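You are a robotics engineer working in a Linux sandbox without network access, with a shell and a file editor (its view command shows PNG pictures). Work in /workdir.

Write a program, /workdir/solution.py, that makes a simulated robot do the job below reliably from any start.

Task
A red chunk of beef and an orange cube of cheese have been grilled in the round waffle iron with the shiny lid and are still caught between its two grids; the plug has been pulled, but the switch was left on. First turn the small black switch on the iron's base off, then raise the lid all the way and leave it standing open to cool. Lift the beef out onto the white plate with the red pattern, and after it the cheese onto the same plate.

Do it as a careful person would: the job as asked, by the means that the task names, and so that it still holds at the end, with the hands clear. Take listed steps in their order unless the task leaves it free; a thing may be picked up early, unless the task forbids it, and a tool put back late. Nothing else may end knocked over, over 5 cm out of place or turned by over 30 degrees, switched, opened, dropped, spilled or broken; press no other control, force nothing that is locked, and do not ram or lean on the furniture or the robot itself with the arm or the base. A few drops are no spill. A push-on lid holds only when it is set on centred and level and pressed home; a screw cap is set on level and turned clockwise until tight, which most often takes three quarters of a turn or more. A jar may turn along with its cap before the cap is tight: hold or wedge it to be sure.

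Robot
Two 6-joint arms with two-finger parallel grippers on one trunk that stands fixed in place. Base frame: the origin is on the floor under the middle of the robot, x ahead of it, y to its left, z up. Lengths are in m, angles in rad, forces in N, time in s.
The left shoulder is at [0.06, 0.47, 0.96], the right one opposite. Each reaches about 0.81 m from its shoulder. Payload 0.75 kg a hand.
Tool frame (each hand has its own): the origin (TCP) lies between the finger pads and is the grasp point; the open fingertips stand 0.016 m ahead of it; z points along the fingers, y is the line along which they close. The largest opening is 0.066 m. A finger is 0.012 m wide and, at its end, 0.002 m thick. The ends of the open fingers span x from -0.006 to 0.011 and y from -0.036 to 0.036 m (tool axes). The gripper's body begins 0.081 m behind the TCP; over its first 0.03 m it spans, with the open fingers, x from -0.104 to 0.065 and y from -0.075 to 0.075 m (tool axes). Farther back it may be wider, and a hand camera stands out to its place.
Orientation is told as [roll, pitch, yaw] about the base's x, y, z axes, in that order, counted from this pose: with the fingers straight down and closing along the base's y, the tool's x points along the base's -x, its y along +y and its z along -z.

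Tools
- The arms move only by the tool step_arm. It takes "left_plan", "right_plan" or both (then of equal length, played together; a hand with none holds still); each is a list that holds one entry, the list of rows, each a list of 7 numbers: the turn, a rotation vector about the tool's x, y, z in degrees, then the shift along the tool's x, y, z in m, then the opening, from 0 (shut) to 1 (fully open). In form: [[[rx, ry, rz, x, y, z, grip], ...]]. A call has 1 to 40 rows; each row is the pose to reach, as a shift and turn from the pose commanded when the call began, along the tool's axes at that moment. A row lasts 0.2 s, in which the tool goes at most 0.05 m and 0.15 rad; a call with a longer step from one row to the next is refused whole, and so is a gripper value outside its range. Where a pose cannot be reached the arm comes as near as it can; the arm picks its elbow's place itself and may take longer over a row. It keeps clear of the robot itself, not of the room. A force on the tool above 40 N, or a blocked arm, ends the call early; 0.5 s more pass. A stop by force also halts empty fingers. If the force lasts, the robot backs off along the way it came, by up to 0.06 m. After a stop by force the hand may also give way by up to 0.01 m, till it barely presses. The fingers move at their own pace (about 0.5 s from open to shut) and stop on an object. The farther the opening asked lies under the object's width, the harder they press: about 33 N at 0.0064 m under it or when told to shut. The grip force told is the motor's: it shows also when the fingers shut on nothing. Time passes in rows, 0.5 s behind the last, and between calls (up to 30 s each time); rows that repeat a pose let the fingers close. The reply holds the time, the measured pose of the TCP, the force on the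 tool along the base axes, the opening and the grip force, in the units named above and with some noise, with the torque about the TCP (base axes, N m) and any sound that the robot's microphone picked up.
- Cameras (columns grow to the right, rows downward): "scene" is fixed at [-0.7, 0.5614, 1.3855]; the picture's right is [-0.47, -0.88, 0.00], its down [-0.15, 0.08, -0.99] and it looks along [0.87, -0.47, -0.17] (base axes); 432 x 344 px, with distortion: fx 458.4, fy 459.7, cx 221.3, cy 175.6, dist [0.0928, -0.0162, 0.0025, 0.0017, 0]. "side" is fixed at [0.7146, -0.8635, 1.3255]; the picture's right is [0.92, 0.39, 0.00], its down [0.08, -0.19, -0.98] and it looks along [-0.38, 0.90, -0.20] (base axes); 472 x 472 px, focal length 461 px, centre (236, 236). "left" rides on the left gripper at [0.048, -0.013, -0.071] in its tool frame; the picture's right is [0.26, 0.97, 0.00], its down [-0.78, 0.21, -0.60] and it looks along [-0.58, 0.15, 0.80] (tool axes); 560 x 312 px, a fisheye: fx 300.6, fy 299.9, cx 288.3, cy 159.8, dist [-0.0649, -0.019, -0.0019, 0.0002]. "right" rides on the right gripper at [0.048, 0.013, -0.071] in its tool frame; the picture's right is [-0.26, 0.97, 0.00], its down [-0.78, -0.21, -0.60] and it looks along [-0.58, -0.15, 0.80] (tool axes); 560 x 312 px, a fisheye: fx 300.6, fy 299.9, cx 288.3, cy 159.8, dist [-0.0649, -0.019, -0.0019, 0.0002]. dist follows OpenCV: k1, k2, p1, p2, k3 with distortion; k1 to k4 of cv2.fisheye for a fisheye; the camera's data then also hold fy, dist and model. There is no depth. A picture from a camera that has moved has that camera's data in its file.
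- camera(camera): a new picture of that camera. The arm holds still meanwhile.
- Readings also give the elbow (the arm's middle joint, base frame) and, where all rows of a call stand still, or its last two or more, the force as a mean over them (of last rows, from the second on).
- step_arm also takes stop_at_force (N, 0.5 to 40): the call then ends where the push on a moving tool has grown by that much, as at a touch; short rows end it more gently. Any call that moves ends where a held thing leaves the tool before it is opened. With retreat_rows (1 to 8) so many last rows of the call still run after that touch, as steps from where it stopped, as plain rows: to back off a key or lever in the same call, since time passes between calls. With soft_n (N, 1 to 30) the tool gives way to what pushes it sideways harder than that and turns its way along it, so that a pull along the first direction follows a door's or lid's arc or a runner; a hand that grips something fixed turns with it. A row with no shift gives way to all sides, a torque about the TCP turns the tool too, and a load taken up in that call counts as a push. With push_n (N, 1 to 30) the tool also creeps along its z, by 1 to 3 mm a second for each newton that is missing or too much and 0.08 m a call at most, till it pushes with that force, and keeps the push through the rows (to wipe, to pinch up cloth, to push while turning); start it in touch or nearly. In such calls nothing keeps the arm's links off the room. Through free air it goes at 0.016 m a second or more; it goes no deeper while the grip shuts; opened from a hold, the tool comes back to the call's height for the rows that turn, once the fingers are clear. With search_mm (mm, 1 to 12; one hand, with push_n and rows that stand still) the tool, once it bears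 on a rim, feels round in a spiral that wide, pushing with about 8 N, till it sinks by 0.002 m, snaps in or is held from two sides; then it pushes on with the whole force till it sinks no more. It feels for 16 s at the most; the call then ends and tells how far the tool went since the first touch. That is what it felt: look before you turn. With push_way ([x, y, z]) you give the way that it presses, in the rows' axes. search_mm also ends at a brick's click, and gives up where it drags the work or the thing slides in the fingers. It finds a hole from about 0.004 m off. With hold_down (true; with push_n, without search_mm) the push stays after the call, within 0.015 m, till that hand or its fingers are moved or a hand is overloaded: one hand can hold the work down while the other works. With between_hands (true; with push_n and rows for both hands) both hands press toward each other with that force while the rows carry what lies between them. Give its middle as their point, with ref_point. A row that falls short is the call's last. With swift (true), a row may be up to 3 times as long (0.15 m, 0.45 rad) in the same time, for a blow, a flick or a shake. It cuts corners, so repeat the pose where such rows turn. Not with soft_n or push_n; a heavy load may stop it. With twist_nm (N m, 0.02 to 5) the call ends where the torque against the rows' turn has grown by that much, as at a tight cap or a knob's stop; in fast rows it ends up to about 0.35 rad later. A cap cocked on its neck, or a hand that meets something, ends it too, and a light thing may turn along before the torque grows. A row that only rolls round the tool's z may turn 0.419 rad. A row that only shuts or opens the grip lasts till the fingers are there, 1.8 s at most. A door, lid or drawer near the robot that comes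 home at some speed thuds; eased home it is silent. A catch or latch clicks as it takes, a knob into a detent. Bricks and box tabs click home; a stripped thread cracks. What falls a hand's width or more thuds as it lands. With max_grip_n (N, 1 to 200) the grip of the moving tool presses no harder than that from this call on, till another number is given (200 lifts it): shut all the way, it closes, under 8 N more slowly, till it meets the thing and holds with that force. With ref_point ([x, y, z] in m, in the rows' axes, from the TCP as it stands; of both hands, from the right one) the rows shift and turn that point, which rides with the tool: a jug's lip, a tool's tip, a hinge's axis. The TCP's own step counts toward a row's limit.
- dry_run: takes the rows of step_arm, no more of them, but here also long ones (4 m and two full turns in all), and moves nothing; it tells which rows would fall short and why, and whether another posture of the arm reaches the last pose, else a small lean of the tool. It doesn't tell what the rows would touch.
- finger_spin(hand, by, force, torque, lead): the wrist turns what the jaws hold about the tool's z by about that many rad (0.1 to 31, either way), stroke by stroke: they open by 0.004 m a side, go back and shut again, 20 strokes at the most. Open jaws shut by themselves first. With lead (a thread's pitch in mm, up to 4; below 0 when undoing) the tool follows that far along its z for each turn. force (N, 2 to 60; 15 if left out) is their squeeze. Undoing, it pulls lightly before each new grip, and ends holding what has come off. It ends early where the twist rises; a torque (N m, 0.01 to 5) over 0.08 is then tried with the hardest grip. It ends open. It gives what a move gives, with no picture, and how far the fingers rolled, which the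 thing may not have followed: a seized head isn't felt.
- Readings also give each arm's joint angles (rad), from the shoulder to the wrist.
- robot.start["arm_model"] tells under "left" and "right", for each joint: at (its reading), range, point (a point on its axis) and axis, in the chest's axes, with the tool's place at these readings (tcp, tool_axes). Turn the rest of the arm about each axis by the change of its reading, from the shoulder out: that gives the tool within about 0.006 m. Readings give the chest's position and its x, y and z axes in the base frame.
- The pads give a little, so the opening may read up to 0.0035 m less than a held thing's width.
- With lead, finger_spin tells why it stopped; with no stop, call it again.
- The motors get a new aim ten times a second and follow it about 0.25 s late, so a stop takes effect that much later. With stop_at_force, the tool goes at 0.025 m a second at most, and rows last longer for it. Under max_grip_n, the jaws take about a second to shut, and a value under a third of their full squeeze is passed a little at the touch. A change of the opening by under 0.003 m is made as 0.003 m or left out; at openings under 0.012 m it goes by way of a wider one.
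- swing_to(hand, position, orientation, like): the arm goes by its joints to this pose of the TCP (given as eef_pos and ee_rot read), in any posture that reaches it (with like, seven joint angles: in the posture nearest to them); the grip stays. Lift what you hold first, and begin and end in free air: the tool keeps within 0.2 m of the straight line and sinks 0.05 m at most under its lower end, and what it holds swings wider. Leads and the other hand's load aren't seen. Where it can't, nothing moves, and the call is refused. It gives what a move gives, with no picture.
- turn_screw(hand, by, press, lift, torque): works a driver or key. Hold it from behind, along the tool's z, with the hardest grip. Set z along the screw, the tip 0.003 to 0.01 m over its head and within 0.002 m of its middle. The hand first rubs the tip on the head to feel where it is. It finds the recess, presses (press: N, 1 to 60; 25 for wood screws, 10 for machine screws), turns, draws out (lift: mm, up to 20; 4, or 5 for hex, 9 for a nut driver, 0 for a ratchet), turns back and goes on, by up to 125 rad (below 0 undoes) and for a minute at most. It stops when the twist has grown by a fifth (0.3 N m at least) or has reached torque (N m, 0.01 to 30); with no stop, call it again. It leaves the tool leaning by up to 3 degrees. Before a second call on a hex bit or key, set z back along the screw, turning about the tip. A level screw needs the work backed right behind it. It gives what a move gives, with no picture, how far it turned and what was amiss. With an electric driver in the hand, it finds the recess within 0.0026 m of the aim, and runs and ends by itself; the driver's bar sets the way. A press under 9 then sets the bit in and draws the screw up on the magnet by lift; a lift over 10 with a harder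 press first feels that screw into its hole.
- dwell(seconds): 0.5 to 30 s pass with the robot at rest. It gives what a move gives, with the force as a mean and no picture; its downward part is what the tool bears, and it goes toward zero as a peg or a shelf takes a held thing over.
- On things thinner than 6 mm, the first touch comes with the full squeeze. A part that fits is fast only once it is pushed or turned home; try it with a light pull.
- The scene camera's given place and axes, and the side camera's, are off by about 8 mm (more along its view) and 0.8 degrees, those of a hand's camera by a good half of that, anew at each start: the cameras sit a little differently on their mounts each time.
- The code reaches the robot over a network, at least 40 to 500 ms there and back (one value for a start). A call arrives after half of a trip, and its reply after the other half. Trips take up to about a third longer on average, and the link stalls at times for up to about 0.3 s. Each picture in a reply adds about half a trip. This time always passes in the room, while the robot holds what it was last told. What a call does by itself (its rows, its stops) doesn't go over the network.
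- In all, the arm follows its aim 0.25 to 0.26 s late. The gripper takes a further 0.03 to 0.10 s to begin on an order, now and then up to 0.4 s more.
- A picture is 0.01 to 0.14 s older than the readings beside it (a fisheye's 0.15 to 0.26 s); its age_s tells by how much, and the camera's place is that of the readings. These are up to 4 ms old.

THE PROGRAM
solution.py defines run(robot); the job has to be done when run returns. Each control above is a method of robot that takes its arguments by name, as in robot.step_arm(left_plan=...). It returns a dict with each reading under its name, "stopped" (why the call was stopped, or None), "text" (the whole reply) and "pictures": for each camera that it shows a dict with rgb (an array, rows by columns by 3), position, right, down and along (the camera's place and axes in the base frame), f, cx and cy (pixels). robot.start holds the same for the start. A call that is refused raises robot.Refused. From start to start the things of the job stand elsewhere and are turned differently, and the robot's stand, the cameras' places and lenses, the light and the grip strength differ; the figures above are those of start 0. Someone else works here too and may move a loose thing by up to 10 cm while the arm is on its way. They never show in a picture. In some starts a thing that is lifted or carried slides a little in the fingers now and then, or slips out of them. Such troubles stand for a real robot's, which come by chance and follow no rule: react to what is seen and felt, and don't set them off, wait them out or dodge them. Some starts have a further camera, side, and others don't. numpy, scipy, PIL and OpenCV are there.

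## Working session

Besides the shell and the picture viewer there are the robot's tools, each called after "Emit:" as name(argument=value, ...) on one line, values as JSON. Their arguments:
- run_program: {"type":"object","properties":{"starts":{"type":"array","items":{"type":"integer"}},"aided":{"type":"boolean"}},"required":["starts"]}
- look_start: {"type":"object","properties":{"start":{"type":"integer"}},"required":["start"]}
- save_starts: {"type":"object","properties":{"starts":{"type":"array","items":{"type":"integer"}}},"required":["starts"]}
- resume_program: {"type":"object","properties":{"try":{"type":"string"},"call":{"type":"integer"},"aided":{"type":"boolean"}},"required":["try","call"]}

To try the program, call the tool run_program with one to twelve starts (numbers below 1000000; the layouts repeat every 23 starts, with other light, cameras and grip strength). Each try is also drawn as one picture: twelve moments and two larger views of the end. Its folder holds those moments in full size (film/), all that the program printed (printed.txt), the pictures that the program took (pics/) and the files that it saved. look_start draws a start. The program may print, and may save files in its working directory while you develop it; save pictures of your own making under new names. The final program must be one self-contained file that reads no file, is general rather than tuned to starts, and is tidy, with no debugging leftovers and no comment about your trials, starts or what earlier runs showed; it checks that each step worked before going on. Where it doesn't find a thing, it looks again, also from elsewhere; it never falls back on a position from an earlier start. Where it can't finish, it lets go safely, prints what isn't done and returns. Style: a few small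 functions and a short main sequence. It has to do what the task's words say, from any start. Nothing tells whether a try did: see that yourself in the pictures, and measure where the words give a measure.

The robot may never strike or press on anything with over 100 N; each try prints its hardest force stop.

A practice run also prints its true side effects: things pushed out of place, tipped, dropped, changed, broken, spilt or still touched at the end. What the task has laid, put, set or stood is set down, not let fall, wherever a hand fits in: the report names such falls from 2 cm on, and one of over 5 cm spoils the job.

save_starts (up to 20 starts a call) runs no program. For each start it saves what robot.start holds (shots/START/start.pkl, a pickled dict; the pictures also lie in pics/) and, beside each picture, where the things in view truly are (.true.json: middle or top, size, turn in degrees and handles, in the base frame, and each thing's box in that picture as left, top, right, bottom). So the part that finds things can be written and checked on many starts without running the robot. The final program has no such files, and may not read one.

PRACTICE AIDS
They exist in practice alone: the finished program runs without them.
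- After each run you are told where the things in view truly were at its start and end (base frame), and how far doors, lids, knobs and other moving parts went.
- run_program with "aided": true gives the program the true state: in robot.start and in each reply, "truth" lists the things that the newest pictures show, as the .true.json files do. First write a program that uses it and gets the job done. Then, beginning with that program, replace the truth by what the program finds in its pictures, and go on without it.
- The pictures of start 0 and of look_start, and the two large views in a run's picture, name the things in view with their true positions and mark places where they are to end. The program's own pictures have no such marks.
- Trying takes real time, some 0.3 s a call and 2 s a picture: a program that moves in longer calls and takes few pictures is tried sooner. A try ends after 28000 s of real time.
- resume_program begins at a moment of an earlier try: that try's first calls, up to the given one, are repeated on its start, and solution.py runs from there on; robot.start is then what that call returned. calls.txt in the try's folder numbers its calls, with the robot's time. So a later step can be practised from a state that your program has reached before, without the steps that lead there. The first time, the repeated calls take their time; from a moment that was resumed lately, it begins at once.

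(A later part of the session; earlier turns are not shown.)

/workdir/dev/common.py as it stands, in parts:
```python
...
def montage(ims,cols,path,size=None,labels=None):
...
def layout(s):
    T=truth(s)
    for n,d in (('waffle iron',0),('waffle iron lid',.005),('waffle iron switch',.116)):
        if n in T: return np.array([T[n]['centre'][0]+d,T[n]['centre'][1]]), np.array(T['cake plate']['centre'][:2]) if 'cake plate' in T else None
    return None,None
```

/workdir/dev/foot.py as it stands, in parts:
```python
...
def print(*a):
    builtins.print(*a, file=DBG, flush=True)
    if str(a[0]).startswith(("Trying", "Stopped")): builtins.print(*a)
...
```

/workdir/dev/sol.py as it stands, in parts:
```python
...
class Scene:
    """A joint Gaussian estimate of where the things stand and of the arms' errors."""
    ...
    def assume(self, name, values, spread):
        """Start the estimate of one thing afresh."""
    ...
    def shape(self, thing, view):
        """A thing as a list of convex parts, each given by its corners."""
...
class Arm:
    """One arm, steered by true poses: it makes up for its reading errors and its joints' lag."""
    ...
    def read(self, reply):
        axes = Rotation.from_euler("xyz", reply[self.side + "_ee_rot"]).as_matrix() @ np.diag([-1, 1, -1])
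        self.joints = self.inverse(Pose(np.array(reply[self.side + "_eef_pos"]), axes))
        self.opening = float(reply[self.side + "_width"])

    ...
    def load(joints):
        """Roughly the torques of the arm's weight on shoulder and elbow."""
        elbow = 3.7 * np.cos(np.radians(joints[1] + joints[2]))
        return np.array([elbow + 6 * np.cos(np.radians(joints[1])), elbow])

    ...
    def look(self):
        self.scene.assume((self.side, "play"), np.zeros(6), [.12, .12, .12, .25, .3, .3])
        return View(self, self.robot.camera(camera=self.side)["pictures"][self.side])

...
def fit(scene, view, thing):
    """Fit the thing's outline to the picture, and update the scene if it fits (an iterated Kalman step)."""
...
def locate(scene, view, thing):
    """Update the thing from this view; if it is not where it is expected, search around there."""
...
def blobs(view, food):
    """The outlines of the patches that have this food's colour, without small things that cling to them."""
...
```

Emit:
run_program(starts=[23,25,27,35,36,37,41,42], aided=true)

```text
start 23: the program ran to its end; ended at 154 s after 84 calls; force stops 0; side effects: none; picture: runs/011_start23/film.png
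truly, at the start (base frame, m): waffle iron lid middle [0.597, 0.28, 0.996], turned to 5.4 degrees (shut 0.0, open 100.0); beef chunk middle [0.601, 0.247, 0.965], turned 90.0 degrees; cake plate middle [0.513, 0.002, 0.912], turned 98.0 degrees; cheese cube middle [0.6, 0.312, 0.964], turned 90.0 degrees; kitchen scale tare button middle [0.514, -0.335, 0.919], slid to -0.0 (shut 0.0, open 0.002); waffle iron middle [0.602, 0.28, 0.936], turned -90.0 degrees; kitchen scale middle [0.6, -0.28, 0.909], turned -90.0 degrees
truly, at the end (base frame, m): waffle iron switch middle [0.486, 0.28, 0.92], turned to -0.0 degrees (shut 0.0, open 50.0); waffle iron lid middle [0.729, 0.28, 1.081], turned to 100.0 degrees (shut 0.0, open 100.0); beef chunk middle [0.527, -0.016, 0.92], turned 44.0 degrees; cake plate middle [0.513, 0.002, 0.912], turned 98.0 degrees; cheese cube middle [0.496, 0.018, 0.919], turned 45.0 degrees; kitchen scale tare button middle [0.514, -0.335, 0.919], slid to -0.0 (shut 0.0, open 0.002); waffle iron middle [0.602, 0.28, 0.936], turned -90.0 degrees; kitchen scale middle [0.6, -0.28, 0.909], turned -90.0 degrees
truly, parts that move: waffle iron lid turns from 0 (shut) to 100 (open) degrees: 5.4 at the start, 4.7 to 100 on the way, 100 at the end; kitchen scale tare button slides from 0 (shut) to 2 (open) mm: -0 at the start, -0 to -0 on the way, -0 at the end; waffle iron switch turns from 0 (shut) to 50 (open) degrees: 50 at the start, -0 to 50 on the way, -0 at the end; baking left drawer slides from 0 (shut) to 345 (open) mm: 0 at the start, 0 to 0 on the way, 0 at the end; baking right drawer slides from 0 (shut) to 345 (open) mm: 0 at the start, 0 to 0 on the way, 0 at the end
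calls 84 real 384 clock [154.0]

start 25: the program ran to its end; ended at 181 s after 96 calls; force stops 0; side effects: none; picture: runs/011_start25/film.png
truly, at the start (base frame, m): waffle iron switch middle [0.336, -0.17, 0.93], turned to 50.0 degrees (shut 0.0, open 50.0); waffle iron lid middle [0.447, -0.17, 0.996], turned to 5.4 degrees (shut 0.0, open 100.0); beef chunk middle [0.451, -0.203, 0.965], turned 90.0 degrees; cake plate middle [0.41, -0.501, 0.912], turned 146.0 degrees; kitchen scale middle [0.45, -0.73, 0.909], turned -90.0 degrees; kitchen scale tare button middle [0.364, -0.785, 0.919], slid to -0.0 (shut 0.0, open 0.002); waffle iron middle [0.452, -0.17, 0.936], turned -90.0 degrees; rolling pin middle [0.66, -0.5, 0.928], turned 92.0 degrees; baking right drawer middle [0.498, -0.579, 0.772], slid to 0.0 (shut 0.0, open 0.345)
truly, at the end (base frame, m): waffle iron switch middle [0.339, -0.183, 0.92], turned to -0.0 degrees (shut 0.0, open 50.0); waffle iron lid middle [0.581, -0.168, 1.081], turned to 100.0 degrees (shut 0.0, open 100.0); beef chunk middle [0.431, -0.506, 0.92], turned 82.0 degrees; cake plate middle [0.41, -0.501, 0.912], turned 146.0 degrees; cheese cube middle [0.387, -0.504, 0.919], turned 80.0 degrees; kitchen scale middle [0.45, -0.73, 0.909], turned -90.0 degrees; kitchen scale tare button middle [0.364, -0.785, 0.919], slid to -0.0 (shut 0.0, open 0.002); waffle iron middle [0.455, -0.176, 0.936], turned -87.0 degrees; rolling pin middle [0.66, -0.5, 0.928], turned 92.0 degrees; baking right drawer middle [0.498, -0.579, 0.772], slid to 0.0 (shut 0.0, open 0.345)
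truly, parts that move: waffle iron switch turns from 0 (shut) to 50 (open) degrees: 50 at the start, -0 to 50 on the way, -0 at the end; waffle iron lid turns from 0 (shut) to 100 (open) degrees: 5.4 at the start, 4.8 to 100 on the way, 100 at the end; kitchen scale tare button slides from 0 (shut) to 2 (open) mm: -0 at the start, -0 to -0 on the way, -0 at the end; baking right drawer slides from 0 (shut) to 345 (open) mm: 0 at the start, 0 to 0 on the way, 0 at the end; sifter crank turns from 0 (shut) to 360 (open) degrees: 0 at the start, 0 to 0 on the way, 0 at the end; baking left drawer slides from 0 (shut) to 345 (open) mm: 0 at the start, 0 to 0 on the way, 0 at the end
calls 96 real 440 clock [181.2]

start 27: the program ran to its end; ended at 243 s after 106 calls; force stops 0; side effects: none; picture: runs/011_start27/film.png
truly, at the start (base frame, m): waffle iron lid middle [0.547, 0.28, 0.996], turned to 5.4 degrees (shut 0.0, open 100.0); cake plate middle [0.604, -0.049, 0.912], turned -77.0 degrees; waffle iron middle [0.552, 0.28, 0.936], turned -90.0 degrees; kitchen scale middle [0.55, -0.28, 0.909], turned -90.0 degrees; waffle iron plug middle [0.68, 0.45, 0.921], turned 90.0 degrees
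truly, at the end (base frame, m): waffle iron switch middle [0.442, 0.285, 0.92], turned to 0.5 degrees (shut 0.0, open 50.0); waffle iron lid middle [0.684, 0.277, 1.081], turned to 100.0 degrees (shut 0.0, open 100.0); beef chunk middle [0.555, 0.249, 0.965], turned 88.0 degrees; cake plate middle [0.604, -0.049, 0.912], turned -77.0 degrees; cheese cube middle [0.557, 0.313, 0.964], turned 88.0 degrees; waffle iron middle [0.558, 0.281, 0.936], turned -92.0 degrees; kitchen scale middle [0.55, -0.28, 0.909], turned -90.0 degrees; waffle iron plug middle [0.68, 0.45, 0.921], turned 90.0 degrees
truly, parts that move: waffle iron lid turns from 0 (shut) to 100 (open) degrees: 5.4 at the start, 4.3 to 100 on the way, 100 at the end; waffle iron switch turns from 0 (shut) to 50 (open) degrees: 50 at the start, -0 to 50 on the way, 0.5 at the end; baking left drawer slides from 0 (shut) to 345 (open) mm: 0 at the start, 0 to 0 on the way, 0 at the end; baking right drawer slides from 0 (shut) to 345 (open) mm: 0 at the start, 0 to 0 on the way, 0 at the end; kitchen scale tare button slides from 0 (shut) to 2 (open) mm: -0 at the start, -0 to -0 on the way, -0 at the end
Trying again: the beef is not where it was
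Trying again: the beef is not where it was
Trying again: the beef is not where it was
Trying again: the beef is not where it was
Trying again: the beef is not where it was
Trying again: the beef is not where it was
Trying again: the beef is not where it was
Stopped: it has not worked in 7 attempts. Not done: serve the beef, serve the cheese.
calls 106 real 569 clock [242.6]

start 35: the program ran to its end; ended at 495 s after 212 calls; force stops 2, the hardest at 40 N; side effects: none; picture: runs/011_start35/film.png
truly, at the start (base frame, m): waffle iron switch middle [0.386, 0.18, 0.93], turned to 50.0 degrees (shut 0.0, open 50.0); waffle iron lid middle [0.497, 0.18, 0.996], turned to 5.4 degrees (shut 0.0, open 100.0); beef chunk middle [0.501, 0.147, 0.965], turned 90.0 degrees; cake plate middle [0.544, -0.169, 0.912], turned -172.0 degrees; kitchen scale tare button middle [0.414, -0.435, 0.919], slid to -0.0 (shut 0.0, open 0.002); kitchen scale middle [0.5, -0.38, 0.909], turned -90.0 degrees; waffle iron plug middle [0.63, 0.35, 0.921], turned 90.0 degrees; waffle iron middle [0.502, 0.18, 0.936], turned -90.0 degrees
truly, at the end (base frame, m): waffle iron switch middle [0.386, 0.18, 0.92], turned to -0.0 degrees (shut 0.0, open 50.0); waffle iron lid middle [0.628, 0.18, 1.081], turned to 99.6 degrees (shut 0.0, open 100.0); beef chunk middle [0.554, -0.167, 0.92], turned 119.0 degrees; cake plate middle [0.544, -0.169, 0.912], turned -173.0 degrees; cheese cube middle [0.522, -0.144, 0.919], turned 59.0 degrees; kitchen scale tare button middle [0.414, -0.435, 0.919], slid to -0.0 (shut 0.0, open 0.002); kitchen scale middle [0.5, -0.38, 0.909], turned -90.0 degrees; waffle iron plug middle [0.63, 0.35, 0.921], turned 90.0 degrees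; waffle iron middle [0.502, 0.18, 0.936], turned -90.0 degrees
truly, parts that move: waffle iron switch turns from 0 (shut) to 50 (open) degrees: 50 at the start, -0 to 50 on the way, -0 at the end; waffle iron lid turns from 0 (shut) to 100 (open) degrees: 5.4 at the start, 4.8 to 99.6 on the way, 99.6 at the end; kitchen scale tare button slides from 0 (shut) to 2 (open) mm: -0 at the start, -0 to -0 on the way, -0 at the end; baking left drawer slides from 0 (shut) to 345 (open) mm: 0 at the start, 0 to 0 on the way, 0 at the end; baking right drawer slides from 0 (shut) to 345 (open) mm: 0 at the start, 0 to 0 on the way, 0 at the end
Trying again: the beef is not where it was
Trying again: there is no place for the beef within reach
Trying again: there is no place for the beef within reach
Trying again: the beef is not where it was
Trying again: stopped in row 3 (left hand): the force on the tool passed its limit at 40 N (the readings are from after the stop); the commanded pose is now the measured one
Trying again: stopped in row 3 (left hand): the force on the tool passed its limit at 40 N (the readings are from after the stop); the commanded pose is now the measured one
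calls 212 real 1385 clock [494.8]

start 36: the program ran to its end; ended at 258 s after 101 calls; force stops 0; side effects: none; picture: runs/011_start36/film.png
truly, at the start (base frame, m): waffle iron lid middle [0.547, -0.37, 0.996], turned to 5.4 degrees (shut 0.0, open 100.0); cake plate middle [0.536, -0.667, 0.912], turned 140.0 degrees; waffle iron middle [0.552, -0.37, 0.936], turned -90.0 degrees
truly, at the end (base frame, m): waffle iron lid middle [0.688, -0.366, 1.081], turned to 99.7 degrees (shut 0.0, open 100.0); beef chunk middle [0.557, -0.674, 0.92], turned 66.0 degrees; cake plate middle [0.536, -0.667, 0.912], turned 140.0 degrees; cheese cube middle [0.516, -0.658, 0.919], turned 69.0 degrees; waffle iron middle [0.562, -0.375, 0.936], turned -86.0 degrees
truly, parts that move: waffle iron lid turns from 0 (shut) to 100 (open) degrees: 5.4 at the start, 4.8 to 100 on the way, 99.7 at the end; waffle iron switch turns from 0 (shut) to 50 (open) degrees: 50 at the start, -0 to 50 on the way, -0 at the end; baking left drawer slides from 0 (shut) to 345 (open) mm: 0 at the start, 0 to 0 on the way, 0 at the end; kitchen scale tare button slides from 0 (shut) to 2 (open) mm: -0 at the start, -0 to -0 on the way, -0 at the end; baking right drawer slides from 0 (shut) to 345 (open) mm: 0 at the start, 0 to 0 on the way, 0 at the end
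calls 101 real 592 clock [257.5]

start 37: the program ran to its end; ended at 302 s after 131 calls; force stops 0; side effects: none; picture: runs/011_start37/film.png
truly, at the start (base frame, m): waffle iron switch middle [0.386, 0.08, 0.93], turned to 50.0 degrees (shut 0.0, open 50.0); waffle iron lid middle [0.497, 0.08, 0.996], turned to 5.4 degrees (shut 0.0, open 100.0); cake plate middle [0.532, -0.233, 0.912], turned 135.0 degrees; kitchen scale tare button middle [0.414, -0.535, 0.919], slid to -0.0 (shut 0.0, open 0.002); kitchen scale middle [0.5, -0.48, 0.909], turned -90.0 degrees
truly, at the end (base frame, m): waffle iron switch middle [0.388, 0.086, 0.92], turned to -0.0 degrees (shut 0.0, open 50.0); waffle iron lid middle [0.631, 0.078, 1.081], turned to 100.0 degrees (shut 0.0, open 100.0); beef chunk middle [0.552, -0.224, 0.92], turned 118.0 degrees; cake plate middle [0.532, -0.233, 0.912], turned 135.0 degrees; cheese cube middle [0.513, -0.244, 0.919], turned 115.0 degrees; kitchen scale tare button middle [0.414, -0.535, 0.919], slid to -0.0 (shut 0.0, open 0.002); kitchen scale middle [0.5, -0.48, 0.909], turned -90.0 degrees
truly, parts that move: waffle iron switch turns from 0 (shut) to 50 (open) degrees: 50 at the start, -0 to 50 on the way, -0 at the end; waffle iron lid turns from 0 (shut) to 100 (open) degrees: 5.4 at the start, 4.8 to 100 on the way, 100 at the end; kitchen scale tare button slides from 0 (shut) to 2 (open) mm: -0 at the start, -0 to -0 on the way, -0 at the end; baking left drawer slides from 0 (shut) to 345 (open) mm: 0 at the start, 0 to 0 on the way, 0 at the end; baking right drawer slides from 0 (shut) to 345 (open) mm: 0 at the start, 0 to 0 on the way, 0 at the end; sifter crank turns from 0 (shut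) to 360 (open) degrees: 0 at the start, 0 to 0 on the way, 0 at the end
Trying again: the beef is not where it was
calls 131 real 753 clock [301.6]

start 41: the program ran to its end; ended at 76 s after 31 calls; force stops 1, the hardest at 49 N; side effects: waffle lid was not taken as far as it goes; picture: runs/011_start41/film.png
truly, at the start (base frame, m): waffle iron switch middle [0.286, -0.12, 0.93], turned to 50.0 degrees (shut 0.0, open 50.0); waffle iron lid middle [0.397, -0.12, 0.996], turned to 5.4 degrees (shut 0.0, open 100.0); beef chunk middle [0.401, -0.153, 0.965], turned 90.0 degrees; cake plate middle [0.367, -0.39, 0.912], turned -82.0 degrees; kitchen scale middle [0.4, -0.68, 0.909], turned -90.0 degrees; kitchen scale tare button middle [0.314, -0.735, 0.919], slid to -0.0 (shut 0.0, open 0.002); rolling pin middle [0.61, -0.45, 0.928], turned 92.0 degrees; baking right drawer middle [0.448, -0.529, 0.772], slid to 0.0 (shut 0.0, open 0.345); paprika tin middle [0.657, -0.488, 1.391], turned -76.0 degrees; waffle iron middle [0.402, -0.12, 0.936], turned -90.0 degrees; allspice tin middle [0.659, -0.413, 1.391], turned -81.0 degrees; mustard tin middle [0.658, -0.562, 1.391], turned -88.0 degrees; nutmeg tin middle [0.656, -0.338, 1.391], turned -98.0 degrees
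truly, at the end (base frame, m): waffle iron switch middle [0.286, -0.12, 0.93], turned to 50.0 degrees (shut 0.0, open 50.0); waffle iron lid middle [0.397, -0.12, 0.996], turned to 5.4 degrees (shut 0.0, open 100.0); beef chunk middle [0.401, -0.153, 0.965], turned 90.0 degrees; cake plate middle [0.367, -0.39, 0.912], turned -82.0 degrees; kitchen scale middle [0.4, -0.68, 0.909], turned -90.0 degrees; kitchen scale tare button middle [0.314, -0.735, 0.919], slid to -0.0 (shut 0.0, open 0.002); rolling pin middle [0.61, -0.45, 0.928], turned 92.0 degrees; baking right drawer middle [0.448, -0.529, 0.772], slid to 0.0 (shut 0.0, open 0.345); waffle iron middle [0.402, -0.12, 0.936], turned -90.0 degrees; paprika tin middle [0.657, -0.488, 1.391], turned -76.0 degrees; allspice tin middle [0.659, -0.413, 1.391], turned -81.0 degrees; mustard tin middle [0.658, -0.562, 1.391], turned -88.0 degrees; nutmeg tin middle [0.656, -0.338, 1.391], turned -98.0 degrees
truly, parts that move: waffle iron switch turns from 0 (shut) to 50 (open) degrees: 50 at the start, 50 to 50 on the way, 50 at the end; waffle iron lid turns from 0 (shut) to 100 (open) degrees: 5.4 at the start, 5.4 to 5.4 on the way, 5.4 at the end; kitchen scale tare button slides from 0 (shut) to 2 (open) mm: -0 at the start, -0 to -0 on the way, -0 at the end; baking right drawer slides from 0 (shut) to 345 (open) mm: 0 at the start, 0 to 0 on the way, 0 at the end; sifter crank turns from 0 (shut) to 360 (open) degrees: 0 at the start, 0 to 0 on the way, 0 at the end; baking left drawer slides from 0 (shut) to 345 (open) mm: 0 at the start, 0 to 0 on the way, 0 at the end
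Stopped: stopped in row 7 (right hand): the force on the tool passed its limit at 49 N (the readings are from after the stop); the commanded pose is now the measured one. Not done: switch the iron off, open the lid, serve the beef, serve the cheese.
calls 31 real 205 clock [76.1]

start 42: the program ran to its end; ended at 210 s after 88 calls; force stops 0; side effects: none; picture: runs/011_start42/film.png
truly, at the start (base frame, m): waffle iron switch middle [0.336, 0.13, 0.93], turned to 50.0 degrees (shut 0.0, open 50.0); waffle iron lid middle [0.447, 0.13, 0.996], turned to 5.4 degrees (shut 0.0, open 100.0); cake plate middle [0.427, -0.201, 0.912], turned 158.0 degrees; kitchen scale tare button middle [0.364, -0.485, 0.919], slid to -0.0 (shut 0.0, open 0.002); kitchen scale middle [0.45, -0.43, 0.909], turned -90.0 degrees; waffle iron plug middle [0.58, 0.3, 0.921], turned 90.0 degrees; waffle iron middle [0.452, 0.13, 0.936], turned -90.0 degrees
truly, at the end (base frame, m): waffle iron switch middle [0.339, 0.138, 0.92], turned to -0.0 degrees (shut 0.0, open 50.0); waffle iron lid middle [0.581, 0.128, 1.081], turned to 100.0 degrees (shut 0.0, open 100.0); beef chunk middle [0.443, -0.19, 0.92], turned 33.0 degrees; cake plate middle [0.427, -0.201, 0.912], turned 158.0 degrees; cheese cube middle [0.411, -0.163, 0.924], turned 123.0 degrees; kitchen scale tare button middle [0.364, -0.485, 0.919], slid to -0.0 (shut 0.0, open 0.002); kitchen scale middle [0.45, -0.43, 0.909], turned -90.0 degrees; waffle iron plug middle [0.58, 0.3, 0.921], turned 90.0 degrees; waffle iron middle [0.455, 0.133, 0.936], turned -92.0 degrees
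truly, parts that move: waffle iron switch turns from 0 (shut) to 50 (open) degrees: 50 at the start, -0 to 50 on the way, -0 at the end; waffle iron lid turns from 0 (shut) to 100 (open) degrees: 5.4 at the start, 4.8 to 100 on the way, 100 at the end; kitchen scale tare button slides from 0 (shut) to 2 (open) mm: -0 at the start, -0 to -0 on the way, -0 at the end; baking left drawer slides from 0 (shut) to 345 (open) mm: 0 at the start, 0 to 0 on the way, 0 at the end; baking right drawer slides from 0 (shut) to 345 (open) mm: 0 at the start, 0 to 0 on the way, 0 at the end; sifter crank turns from 0 (shut) to 360 (open) degrees: 0 at the start, 0 to 0 on the way, 0 at the end
calls 88 real 490 clock [209.7]
```

```bash
cd /workdir; tail -12 runs/011_start41/debug.txt | cut -c1-170; echo =====; sed -n '/^find_plate/,$p' runs/011_start27/debug.txt | head -24 | sed 's/array//g' | cut -c1-170
```

```text
 r  #26 [ 0.495 -0.276  1.162] err [-0.7 -1.6  0.8] q [ 21 -64  36   7  98  -5] F [-19  -7 -19] w 0.0659
 look #27
   fit fingers 87 matched 0.89 surprise 0.0
   fit iron 56 matched 0.39 surprise 8.9
 r  #28 [ 0.441 -0.191  1.191] err [1.  0.1 0.6] q [ 33 -69  40   7  91  -6] F [6 3 3] w 0.0659
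 look #29
   fit fingers 87 matched 0.92 surprise 0.0
   fit iron 61 matched 0.56 surprise 8.2
  !! stopped in row 7 (right hand): the force on the tool passed its limit at 49 N (the readings are from after the stop); the commanded pose is now the measured one []
 r  #30 [ 0.521 -0.363  1.163] err [-18.7  28.5  19. ] q [ 10 -57  24   8 109  -7] F [10  0 18] w 0.0659
Stopped: stopped in row 7 (right hand): the force on the tool passed its limit at 49 N (the readings are from after the stop); the commanded pose is now the measured one.
 r  #31 [ 0.304 -0.466  1.14 ] err [ 1.9  3.3 -5.9] q [  1 -99  81   0 107   1] F [11  1 12] w 0.0659
=====
find_plate [] ->  | iron [ 0.5618  0.2822 -0.8915] lid 99.1 lever -24.3 plate [ 0.6151 -0.0462]
      truth lid 100.0 plate [0.604, -0.049, 0.912] iron [0.558, 0.281, 0.936] switch 0.5 chunk [0.555, 0.249, 0.965] cube [0.557, 0.313, 0.964] lid [0.93, 0.28, 1.056] li
 l  #69 [0.45  0.327 1.135] err [-0.5  0.2  2.1] q [-17 -71  55 -11  96   6] F [-16   4 -13] w 0.066
 look #70
   fit iron 221 matched 0.80 surprise 21.8
   spot beef cost 3.6 (([0.5643, 0.2534, 0.9584]), 1, ([0.035, 0.045, 0.03 ]))
is_served ['beef'] -> False | iron [ 0.5645  0.2851 -0.5166] lid 98.7 lever -24.3 plate [ 0.6145 -0.0489]
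      truth lid 100.0 plate [0.604, -0.049, 0.912] iron [0.558, 0.281, 0.936] switch 0.5 chunk [0.555, 0.249, 0.965] cube [0.557, 0.313, 0.964] lid [0.93, 0.28, 1.056] li
 l  #71 [0.565 0.318 1.068] err [2.3 1.9 0.9] q [ -1 -48  45 -47  90  85] F [-21   0  -7] w 0.066
 l  #72 [0.563 0.302 1.012] err [-0.2  0.5 -1. ] q [ -3 -47  55 -48  82  92] F [4 1 6] w 0.066
 look #73
   fit iron 137 matched 0.50 surprise 8.9
   spot beef cost 11.8 (([0.5573, 0.2262, 0.9584]), 92, ([0.035, 0.045, 0.03 ]))
Trying again: the beef is not where it was
 l  #74 [0.455 0.302 1.148] err [-0.9 -0.9 -0.6] q [-20 -66  47 -10 100   6] F [-17   8 -13] w 0.066
 look #75
   fit iron 189 matched 0.81 surprise 2.2
   spot beef cost 4.0 (([0.5638, 0.2532, 0.9582]), 0, ([0.035, 0.045, 0.03 ]))
is_served ['beef'] -> False | iron [ 0.5642  0.2853 -0.5637] lid 98.8 lever -24.3 plate [ 0.6141 -0.0492]
      truth lid 100.0 plate [0.604, -0.049, 0.912] iron [0.558, 0.281, 0.936] switch 0.5 chunk [0.555, 0.249, 0.965] cube [0.557, 0.313, 0.964] lid [0.93, 0.28, 1.056] li
 l  #76 [0.565 0.317 1.067] err [ 1.6  1.6 -0. ] q [ -2 -47  43 -47  91  86] F [-21   1  -7] w 0.066
 l  #77 [0.564 0.302 1.014] err [0.8 0.2 1.3] q [ -3 -46  53 -48  83  92] F [3 2 5] w 0.066
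 look #78
   fit iron 138 matched 0.53 surprise 10.5
```

```bash
cd /workdir/dev; cat > v2.py <<'E'
"""python v2.py RUN:idx ... -> m1.png (pictures with blobs)"""
import pickle,sys,numpy as np,cv2
from common import *
from sol import blobs
ims=[];lab=[];C={}
for a in sys.argv[1:]:
    run,i=a.split(':'); C[run]=C.get(run) or pickle.load(open(f'../runs/{run}/log.pkl','rb'))[1]; r=C[run][int(i)-1]; p=r['pictures'][r['side']]; im=p['rgb'].copy()
    class V: picture=p
    for f,c in (('beef',(0,255,0)),('cheese',(0,0,255))): cv2.drawContours(im,[b[:,None] for b in blobs(V,f)],-1,c,1)
    ims.append(im[::-1,::-1].copy()); lab.append(a)
montage(ims,2,'m1.png',labels=lab)
E
python v2.py 011_start27:73 011_start27:70; cd ..; grep -c . runs/011_start27/debug.txt; sed -n '1,/^switch_is_off/p' runs/011_start27/debug.txt | grep -c look; grep "^[a-z_]* \[" runs/011_start27/debug.txt | head -12 | cut -c1-120; head -52 runs/011_start41/debug.txt | grep -v "fingers\|look" | cut -c1-100
```

```text
208
5
find_iron [] ->  | iron [ 0.5651  0.2809 -0.2972] lid 5.4 lever 25.9 plate 
switch_is_off [] -> False | iron [ 0.5588  0.2779 -1.1787] lid 5.2 lever 26.6 plate 
press_switch [0] ->  | iron [ 0.5588  0.2779 -1.1787] lid 5.2 lever 26.6 plate 
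switch_is_off [] -> False | iron [ 0.5579  0.2775 -0.5283] lid 5.2 lever 9.4 plate 
press_switch [1] ->  | iron [ 0.5579  0.2775 -0.5283] lid 5.2 lever 9.4 plate 
switch_is_off [] -> False | iron [ 0.5581  0.2773 -0.3928] lid 5.3 lever 6.1 plate 
press_switch [2] ->  | iron [ 0.5581  0.2773 -0.3928] lid 5.3 lever 6.1 plate 
switch_is_off [] -> False | iron [ 0.5589  0.2774 -0.347 ] lid 5.3 lever -15.5 plate 
press_switch [3] ->  | iron [ 0.5589  0.2774 -0.347 ] lid 5.3 lever -15.5 plate 
switch_is_off [] -> True | iron [ 0.5594  0.2778 -0.4583] lid 5.3 lever -24.1 plate 
raise_lid [0] ->  | iron [ 0.5592  0.2778 -0.4436] lid 100.0 lever -24.7 plate 
lid_is_open [] -> True | iron [ 0.561   0.2789 -1.3265] lid 98.9 lever -24.4 plate 
 l  #1 [0.405 0.261 1.145] err [-0.4 -0.7  1.8] q [-28 -74  56  -6  98   5] F [-13   8 -11] w 0.0659
   fit iron 36 matched 0.22 surprise 2.9
 l  #3 [0.394 0.142 1.142] err [-0.   1.3  0.3] q [-42 -66  47  -7  91   6] F [-13  12 -12] w 0.0659
   fit iron 117 matched 0.45 surprise 2.9
 l  #5 [0.391 0.397 1.145] err [ 0.3 -1.2  2.2] q [ -8 -87  72  -7  95   7] F [14 -3  9] w 0.0659
   fit iron 92 matched 0.34 surprise 0.3
 l  #7 [0.496 0.276 1.161] err [-0.5  1.3 -0.3] q [-21 -62  36  -7  98   5] F [-19   8 -17] w 0.0659
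   fit iron 55 matched 0.42 surprise 3.7
 l  #9 [0.438 0.186 1.189] err [-1.7 -4.6 -0.7] q [-34 -68  42  -7  90   6] F [ 18 -11  17] w 0.0659
   fit iron 70 matched 0.46 surprise 1.0
 l  #11 [0.54  0.393 1.143] err [0.7 1.1 0.3] q [ -6 -53  25  -7 107   4] F [-25   3 -19] w 0.0659
   fit iron 91 matched 0.27 surprise 0.8
 l  #13 [0.3   0.471 1.157] err [-0.7  0.4  3.3] q [  0 -98  79   0 109   0] F [10 -1 10] w 0.0659
 r  #14 [ 0.405 -0.261  1.144] err [-0.4  0.6  1.6] q [ 28 -74  57   6  98  -6] F [-11  -8 -10] w 0.
   fit iron 77 matched 0.52 surprise 0.4
 r  #16 [ 0.394 -0.143  1.141] err [-0.2 -2.9 -0.2] q [ 42 -67  47   7  91  -6] F [-14 -12 -12] w 0.
   fit iron 85 matched 0.62 surprise 1.7
 r  #18 [ 0.2   -0.173  1.15 ] err [-0.5  1.1  0.5] q [ 74 -94  77 -16  91  63] F [ 4 12 11] w 0.065
   fit iron 120 matched 0.44 surprise 25.3
   fit iron 113 matched 0.52 surprise 5.2
 r  #20 [ 0.294 -0.274  1.121] err [ 2.1  1.2 -0.5] q [  32 -100   88   13   84  -27] F [-10  -5  -8
   fit iron 161 matched 0.30 surprise 2.3
   fit iron 150 matched 0.53 surprise 7.1
 r  #22 [ 0.273 -0.217  1.092] err [-0.7 -1.4 -1. ] q [ 51 -98  92  -1  74  17] F [-6 -8 -7] w 0.065
   fit iron 165 matched 0.38 surprise 1.6
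   fit iron 146 matched 0.38 surprise 4.1
 r  #24 [ 0.39  -0.397  1.144] err [-0.8  0.8  1.6] q [  8 -89  72   7  95  -7] F [-11  -2 -13] w 0.
   fit iron 43 matched 0.44 surprise 6.5
```

View /workdir/dev/m1.png

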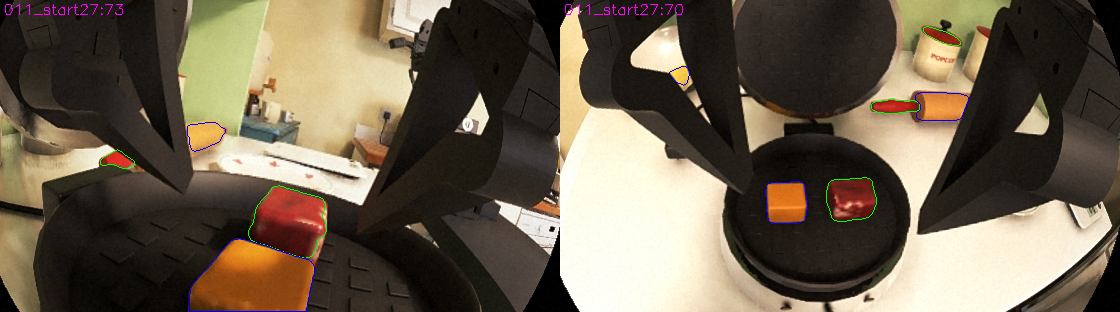

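```bash
cd /workdir; python -c "
import cv2
im=cv2.imread('runs/011_start41/fits0.jpg'); print(im.shape)
im2=cv2.imread('runs/011_start41/fits1.jpg'); print(im2.shape)
import numpy as np
T=[m[r*312:(r+1)*312,c*560:(c+1)*560] for m in (im,im2) for r in range(m.shape[0]//312) for c in range(4)]
cv2.imwrite('dev/m2.png',np.vstack([np.hstack([T[a],T[b]]) for a,b in ((13,15),(18,21))]))"
```

```text
(1560, 2240, 3)
(936, 2240, 3)
```

View /workdir/dev/m2.png

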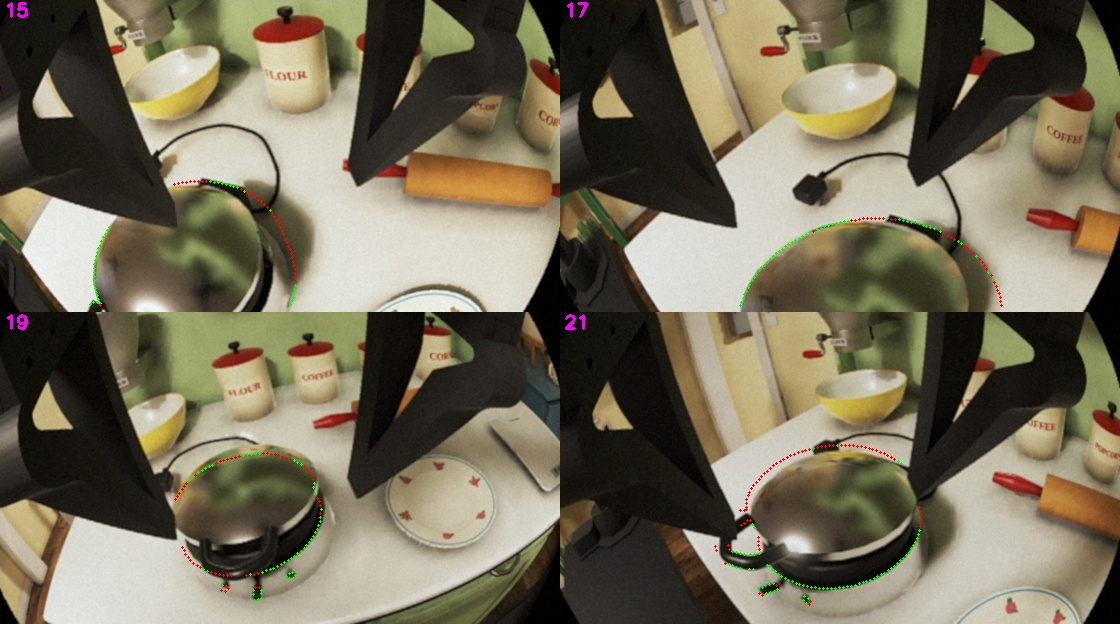

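```bash
cd /workdir/dev; cat > rp.py <<'E'
"""helpers to replay views of new-style logs"""
import sys,time,pickle,numpy as np
from common import montage,crop,layout
np.set_printoptions(linewidth=200,suppress=True)
SHOWN=[]
def show(view,pixels,ok):
    im=view.picture['rgb'].copy()
    for u,o in zip(pixels,ok): cv2.circle(im,tuple(int(x+.5) for x in u),1,(0,255,0) if o else (255,0,0),-1)
    SHOWN.append(im[::-1,::-1].copy())
exec(open('/workdir/dev/sol.py').read().replace('#D ',''))
class Log:
    def __init__(s,run):
        s.start,s.L=pickle.load(open(f'/workdir/runs/{run}/log.pkl','rb')); s.scene=Scene(.9); s.arms={d:Arm(s,d,s.scene) for d in('left','right')}
        s.looks=[i+1 for i,r in enumerate(s.L) if r['call']=='camera']; s.iron,s.plate=layout(int(run.split('start')[1])%23)
    def camera(s,camera): return s.r
    def view(s,i):
        s.r=r=s.L[i-1]; a=s.arms[r['side']]; a.joints,a.opening,a.grip=r['q'],r['w'],r['grip']; return a.look()
    def truth(s,i):
        T={}
        for r in [s.start]+s.L[:i]: T.update({t['name']:t for t in r.get('truth') or []})
        return T
E
cat > t6.py <<'E'
from rp import *
g=Log('011_start41'); sc=g.scene
for i in (19,21,23):
    v=g.view(i); fit(sc,v,'fingers'); sc.assume('iron',[*g.iron,0],[.03,.03,6]); print(i,fit(sc,v,'iron'),sc['iron'],sc['right','zero'].round(1))
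g=Log('011_start41'); sc=g.scene
v=g.view(17); fit(sc,v,'fingers'); sc.assume('iron',[.5,-.03,0],.1); print(locate(sc,v,'iron'),sc['iron'],sc['right','zero'].round(1),sc['lid'])
E
python t6.py
```

```text
   fit fingers 87 matched 0.97 surprise 2.9
   fit iron 118 matched 0.82 surprise 2.5
19 True [ 0.39863299 -0.11318494 -0.62351053] [-0.1 -0.3 -0.2  2.8 -0.2  1. ]
   fit fingers 87 matched 0.84 surprise 0.1
   fit iron 154 matched 0.84 surprise 1.0
21 True [ 0.39874351 -0.11085147 -0.6073584 ] [-0.2 -0.4 -0.4  3.5 -0.1  0.7]
   fit fingers 87 matched 0.92 surprise 0.0
   fit iron 164 matched 0.85 surprise 0.4
23 True [ 0.39639846 -0.11231903 -0.68663945] [-0.2 -0.5 -0.5  3.5  0.1  0.9]
   fit fingers 88 matched 1.00 surprise 2.6
   fit iron 85 matched 0.64 surprise 2.1
True [ 0.39119023 -0.15622107 -5.88790072] [ 0.1  1.   0.7  0.1 -0.1 -0. ] [6.07886284]
```

```bash
cd /workdir; sed -n '/^find_iron/,/^switch_is_off.*True/p' runs/011_start27/debug.txt | grep -v "grip\|look\|^[a-z]" | sed 's/lid 5.*//' | cut -c1-110 | head -48; for r in runs/011_*; do echo $r $(grep "^switch_is_off" $r/debug.txt | sed 's/.*lever //; s/plate//') "| lid" $(grep "^lid_is_open" $r/debug.txt | sed 's/.*lid //; s/lever.*//'); done
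```

```text
      truth 
 l  #9 [0.375 0.351 1.015] err [ 0.6  0.1 -1.6] q [ -33 -107  135   67   22   24] F [11 -6  1] w 0.066
   fit iron 136 matched 0.85 surprise 6.9
   fit iron 134 matched 0.85 surprise 0.6
      truth 
 l  #11 [0.366 0.28  0.962] err [-0.2  1.4 -1.8] q [-53 -88 127  73  42 -21] F [-5 10 -1] w 0.066
 l  #13 [0.425 0.276 0.954] err [-2.  -0.7 -0.5] q [-44 -79 120  79  35 -22] F [-10   6   1] w 0.0
 l  #14 [0.428 0.277 0.954] err [ 1.3 -0.3 -0.1] q [-44 -79 120  81  35 -22] F [-6  3  3] w 0.0
 lT #15 [0.431 0.276 0.945] err [ 5.  -1.7 18.1] q [-44 -77 122  90  35 -32] F [-6  6 23] w 0.0
 lT #16 [0.43  0.276 0.944] err [ 8.  -2.9 21.6] q [-44 -77 122  91  35 -34] F [11  1 19] w 0.0
 lT #17 [0.429 0.275 0.944] err [10.8 -5.1 25.5] q [-44 -77 123  93  36 -35] F [16 -2 26] w 0.0
 l  #18 [0.366 0.278 0.966] err [-1.  -0.5  1.4] q [-54 -88 127  74  42 -21] F [ 9 -9 -3] w 0.0
      truth 
 l  #20 [0.369 0.35  1.015] err [-0.4 -0.5 -0.4] q [ -34 -108  135   65   22   25] F [-8  0 -4] w 0.0658
   fit iron 132 matched 0.85 surprise 6.7
   fit iron 132 matched 0.86 surprise 0.5
      truth 
 l  #22 [0.366 0.277 0.963] err [ 0.7  1.1 -0.5] q [-54 -87 127  74  43 -23] F [-5 11 -1] w 0.0658
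 l  #24 [0.426 0.275 0.954] err [ 0.7 -0.8  0.9] q [-44 -79 120  80  35 -22] F [-8  5  1] w 0.0
 lT #25 [0.43  0.274 0.942] err [ 4.8 -1.5 18.4] q [-44 -76 121  90  35 -33] F [-2 -1 20] w 0.0
 lT #26 [0.429 0.274 0.941] err [ 8.4 -2.4 21.8] q [-44 -76 122  92  36 -35] F [ 8 -1 22] w 0.0
 lT #27 [0.429 0.274 0.941] err [12.  -3.6 25.6] q [-44 -76 122  93  36 -36] F [17 -3 19] w 0.0
 l  #28 [0.366 0.276 0.963] err [ 0.  -0.1 -0.1] q [-54 -87 127  74  43 -22] F [10 -9 -3] w 0.0
      truth 
 l  #30 [0.367 0.348 1.015] err [-0.7  0.3  0.7] q [ -35 -108  134   67   24   21] F [-6  1 -4] w 0.066
   fit iron 140 matched 0.82 surprise 1.4
   fit iron 140 matched 0.84 surprise 0.2
      truth 
 l  #32 [0.365 0.276 0.964] err [-0.7  0.2  1.4] q [-54 -87 127  73  43 -21] F [-5 11  0] w 0.066
 l  #34 [0.427 0.275 0.953] err [ 1.1 -0.2  0.2] q [-44 -78 119  80  36 -23] F [-10   8   2] w 0.0
 lT #35 [0.43  0.273 0.941] err [ 4.9 -2.1 20.2] q [-44 -76 121  91  35 -34] F [-13   5  28] w 0.0
 lT #36 [0.421 0.271 0.919] err [-0.3 -6.1  2.3] q [-45 -74 123  92  35 -37] F [ 1 -3  5] w 0.0
 l  #37 [0.366 0.276 0.962] err [ 0.5  0.2 -0.8] q [-54 -87 127  74  43 -22] F [10 -9 -5] w 0.0
      truth 
 l  #39 [0.368 0.347 1.014] err [ 0.1 -0.2 -0.5] q [ -35 -107  134   67   24   21] F [-4  0 -5] w 0.0658
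   fit iron 134 matched 0.86 surprise 2.6
   fit iron 135 matched 0.87 surprise 0.5
      truth 
 l  #41 [0.365 0.276 0.961] err [-1.2  0.7 -1.7] q [-54 -87 127  74  43 -23] F [-5 11  0] w 0.0658
 l  #43 [0.427 0.275 0.954] err [0.4 0.4 1.9] q [-44 -79 119  80  35 -21] F [-10   6   1] w 0.0
 lT #44 [0.425 0.271 0.92 ] err [-1.2 -4.3  1.6] q [-45 -73 122  91  35 -35] F [ 0 -2  7] w 0.0
 l  #45 [0.367 0.275 0.961] err [ 0.6  0.  -1.4] q [-54 -86 126  74  43 -23] F [ 9 -9 -4] w 0.0
      truth 
 l  #47 [0.368 0.347 1.017] err [-0.8 -0.5  2.5] q [ -35 -108  134   68   24   20] F [-6  1 -3] w 0.0658
   fit iron 139 matched 0.81 surprise 0.9
   fit iron 138 matched 0.80 surprise 1.4
runs/011_start23 23.8 -27.8 | lid 99.4
runs/011_start25 22.9 -27.5 | lid 99.5
runs/011_start27 26.6 9.4 6.1 -15.5 -24.1 | lid 98.9
runs/011_start35 25.1 -23.8 | lid 97.5
runs/011_start36 22.8 -24.4 | lid 97.7
runs/011_start37 24.5 -24.8 | lid 99.8
runs/011_start41 | lid
runs/011_start42 24.1 -25.5 | lid 99.9
```

```bash
cd /workdir; sed -n '/^find_plate/,$p' runs/011_start35/debug.txt | grep -v "truth\|look" | sed 's/array//g; s/| iron.*//; s/(\[0.03.*//' | cut -c1-112 | awk 'NR>8 && NR<62'; echo ...; grep -B7 -A3 '!!' runs/011_start35/debug.txt | grep -v "truth\|look\|Trying" | sed 's/array//g; s/| iron.*//; s/(\[0.03.*//' | cut -c1-112
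```

```text
   spot beef cost 4.1 (([0.498 , 0.1424, 0.9614]), -177, 
 grip [0.049] {} -> 0.0488 0.1
 l  #48 [0.497 0.161 0.994] err [-0.1 -0.7 -0. ] q [-24 -54  63 -34  66  76] F [4 0 7] w 0.0488
 l  #49 [0.498 0.145 0.97 ] err [-0.1  0.7  0.1] q [-26 -52  65 -35  61  77] F [10 -2 12] w 0.0488
 grip [0] {'force': 5} -> 0.0322 5.5
pick_up ['beef'] ->  
 l  #51 [0.497 0.166 1.036] err [ 1.7  1.5 -1.6] q [-24 -56  58 -33  71  72] F [-2  0 -9] w 0.0322
 l  #52 [0.454 0.145 1.044] err [-1.7 -2.1 -0. ] q [-41 -68  73   4  53  -5] F [-12  12  -5] w 0.0322
   fit iron 75 matched 0.89 surprise 4.6
 l  #54 [0.466 0.141 0.986] err [-0.4  1.3 -1.6] q [-40 -66  83   6  38  -7] F [ 2 -2  7] w 0.0322
 l  #55 [0.466 0.142 0.984] err [ 0.1  1.9 -3.8] q [-40 -66  84   6  37  -7] F [ 8 -7 -3] w 0.0322
 l  #56 [0.468 0.14  0.989] err [ 1.4 -0.2  1.5] q [-40 -66  83   6  37  -7] F [  0   1 -10] w 0.0322
 lT #57 [0.47  0.138 0.972] err [ 0.4  0.8 -0.7] q [-40 -64  84   6  34  -7] F [ 2 -4  8] w 0.0322
set_down ['beef', 'iron'] ->  
 grip [0.0432] {} -> 0.0432 0.0
 l  #59 [0.43  0.165 1.081] err [ 0.5 -0.8  0.8] q [-41 -78  80   5  51  -6] F [ -1   1 -10] w 0.0432
 grip [0.066] {} -> 0.0661 0.1
carry_once ['beef'] ->  
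 l  #61 [0.383 0.211 1.156] err [-0.4 -0.8  1.5] q [-35 -70  50  -7 101   8] F [-16  10 -16] w 0.0661
   fit iron 175 matched 0.89 surprise 0.7
   spot beef cost 5.6 (([0.4736, 0.1391, 0.9612]), 57, 
is_served ['beef'] -> False 
 l  #63 [0.293 0.468 1.156] err [-2.1 -1.4 -1.1] q [  0 -99  80  -1 108   0] F [12  0  9] w 0.0661
 r  #64 [0.434 0.081 1.068] err [-2.2  0.7  0.7] q [ 55 -47  42   2  43  -3] F [-13 -20  -7] w 0.0661
 r  #65 [0.447 0.092 1.014] err [ 2.8 -1.4 -0.3] q [ 55 -42  44   3  37  -4] F [3 4 7] w 0.0661
   fit iron 167 matched 0.17 surprise 3.3
   spot beef cost 41.0 (([0.4634, 0.1279, 0.9612]), 156, 
Trying again: the beef is not where it was
 r  #67 [ 0.325 -0.08   1.195] err [-2.2  0.9  3.5] q [ 53 -68  41   7  91  -6] F [ 0  2 -9] w 0.0661
   fit iron 203 matched 0.47 surprise 2.2
   fit iron 198 matched 0.60 surprise 2.8
   spot beef cost 10.0 (([0.49  , 0.1497, 0.9611]), 67, 
is_served ['beef'] -> False 
 r  #69 [ 0.302 -0.465  1.159] err [ 0.2  2.2 -1.5] q [  0 -98  80   0 108   0] F [12  0  8] w 0.0661
 l  #70 [0.443 0.168 1.08 ] err [ 0.4 -0.9  1.1] q [-43 -74  77  15  55 -23] F [-12  11  -7] w 0.0661
 l  #71 [0.455 0.164 1.023] err [ 1.  -0.9  0.7] q [-42 -71  83  16  44 -25] F [ 2 -3  8] w 0.0661
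   fit iron 167 matched 0.66 surprise 6.5
   spot beef cost 6.5 (([0.4806, 0.1471, 0.9614]), 58, 
 grip [0.049] {} -> 0.049 0.1
 l  #74 [0.463 0.158 0.993] err [ 0.5  3.  -1.1] q [-43 -68  85  18  40 -26] F [ 3 -2  8] w 0.049
 l  #75 [0.461 0.157 0.99 ] err [-1.6  3.  -3.9] q [-43 -67  85  17  41 -26] F [-14  13  -5] w 0.049
 l  #76 [0.463 0.154 0.994] err [ 0.5 -0.3 -0.5] q [-43 -67  84  17  41 -26] F [-9  9 -1] w 0.049
 l  #77 [0.481 0.147 0.972] err [ 1.9 -0.8  2.3] q [-42 -63  82  17  38 -25] F [-11   9   1] w 0.049
 l  #78 [0.48  0.147 0.972] err [ 1.7 -1.4  2.5] q [-42 -63  82  18  38 -27] F [2 1 2] w 0.049
 l  #79 [0.48  0.147 0.972] err [ 1.5 -1.2  2.1] q [-42 -63  82  18  38 -27] F [10 -8  4] w 0.049
 grip [0] {'force': 5} -> 0.0338 5.2
pick_up ['beef'] ->  
 l  #81 [0.457 0.153 1.032] err [-2.1 -0.6 -8. ] q [-43 -69  79  14  48 -23] F [  0   0 -11] w 0.0338
 l  #82 [ 0.414 -0.05   0.99 ] err [-1.1  1.1 -2.2] q [-59 -43  46  11  54 -16] F [-14  25  -7] w 0.0338
   fit iron 36 matched 0.47 surprise 0.6
 l  #84 [0.465 0.21  1.018] err [ 0.6 -2.3  0.4] q [-31 -60  63  -7  77  11] F [ 19 -11   3] w 0.0337
   fit iron 103 matched 0.93 surprise 16.7
 l  #86 [ 0.416 -0.049  0.995] err [3.3 0.8 2.6] q [-59 -44  47  12  54 -17] F [-6 11 -1] w 0.0337
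...
   fit plate 52 matched 1.00 surprise 9.9
 l  #205 [ 0.52  -0.124  0.967] err [ 0.5 -1.4  1. ] q [-53 -23  25   0  28   4] F [-22  31  -5] w 0.0356
 lT #206 [ 0.522 -0.128  0.951] err [-1.8 -0.6 -2. ] q [-53 -21  23   0  27   3] F [-22  27  -1] w 0.0356
set_down ['cheese', 'plate'] ->  
 grip [0.0466] {} -> 0.0466 0.1
  !! stopped in row 3 (left hand): the force on the tool passed its limit at 40 N (the readings are from after t
 l  #208 [ 0.519 -0.124  0.959] err [ 40.7 -53.7 -76.2] q [-53 -23  27   0  26   3] F [-22  31  -3] w 0.0466
  !! stopped in row 3 (left hand): the force on the tool passed its limit at 40 N (the readings are from after t
 l  #209 [ 0.513 -0.112  0.971] err [ 157.7 -208.6 -220.1] q [-53 -26  28   0  31   4] F [-20  28  -3] w 0.0466
 l  #210 [0.352 0.087 1.183] err [ -0.2  -8.6 -10.6] q [-50 -66  41  -7  88  10] F [ -1   0 -10] w 0.0466
```

```bash
cd /workdir/dev; cat > v3.py <<'E'
"""python v3.py RUN k k k -> m2.png: k-th fit overlays whose look number is given"""
import sys,re,cv2,numpy as np,glob
run=sys.argv[1]; want=[int(x) for x in sys.argv[2:]]; n=[];cur=0
for l in open(f'../runs/{run}/debug.txt'):
    if l.startswith(' look #'): cur=int(l[7:])
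    if l.startswith('   fit') : n.append((cur,l.split()[1]))
T=[]
for k in range(len(glob.glob(f'../runs/{run}/fits*.jpg'))):
    m=cv2.imread(f'../runs/{run}/fits{k}.jpg'); T+=[m[r*312:(r+1)*312,c*560:(c+1)*560] for r in range(m.shape[0]//312) for c in range(4)]
ims=[T[max(i for i,(c,t) in enumerate(n) if c==w)] for w in want]; ims+=[0*ims[0]]*(len(ims)%2)
cv2.imwrite('m2.png',np.vstack([np.hstack(ims[i:i+2]) for i in range(0,len(ims),2)]))
E
python v3.py 011_start35 68 66 62 72
```

```text
(no output)
```

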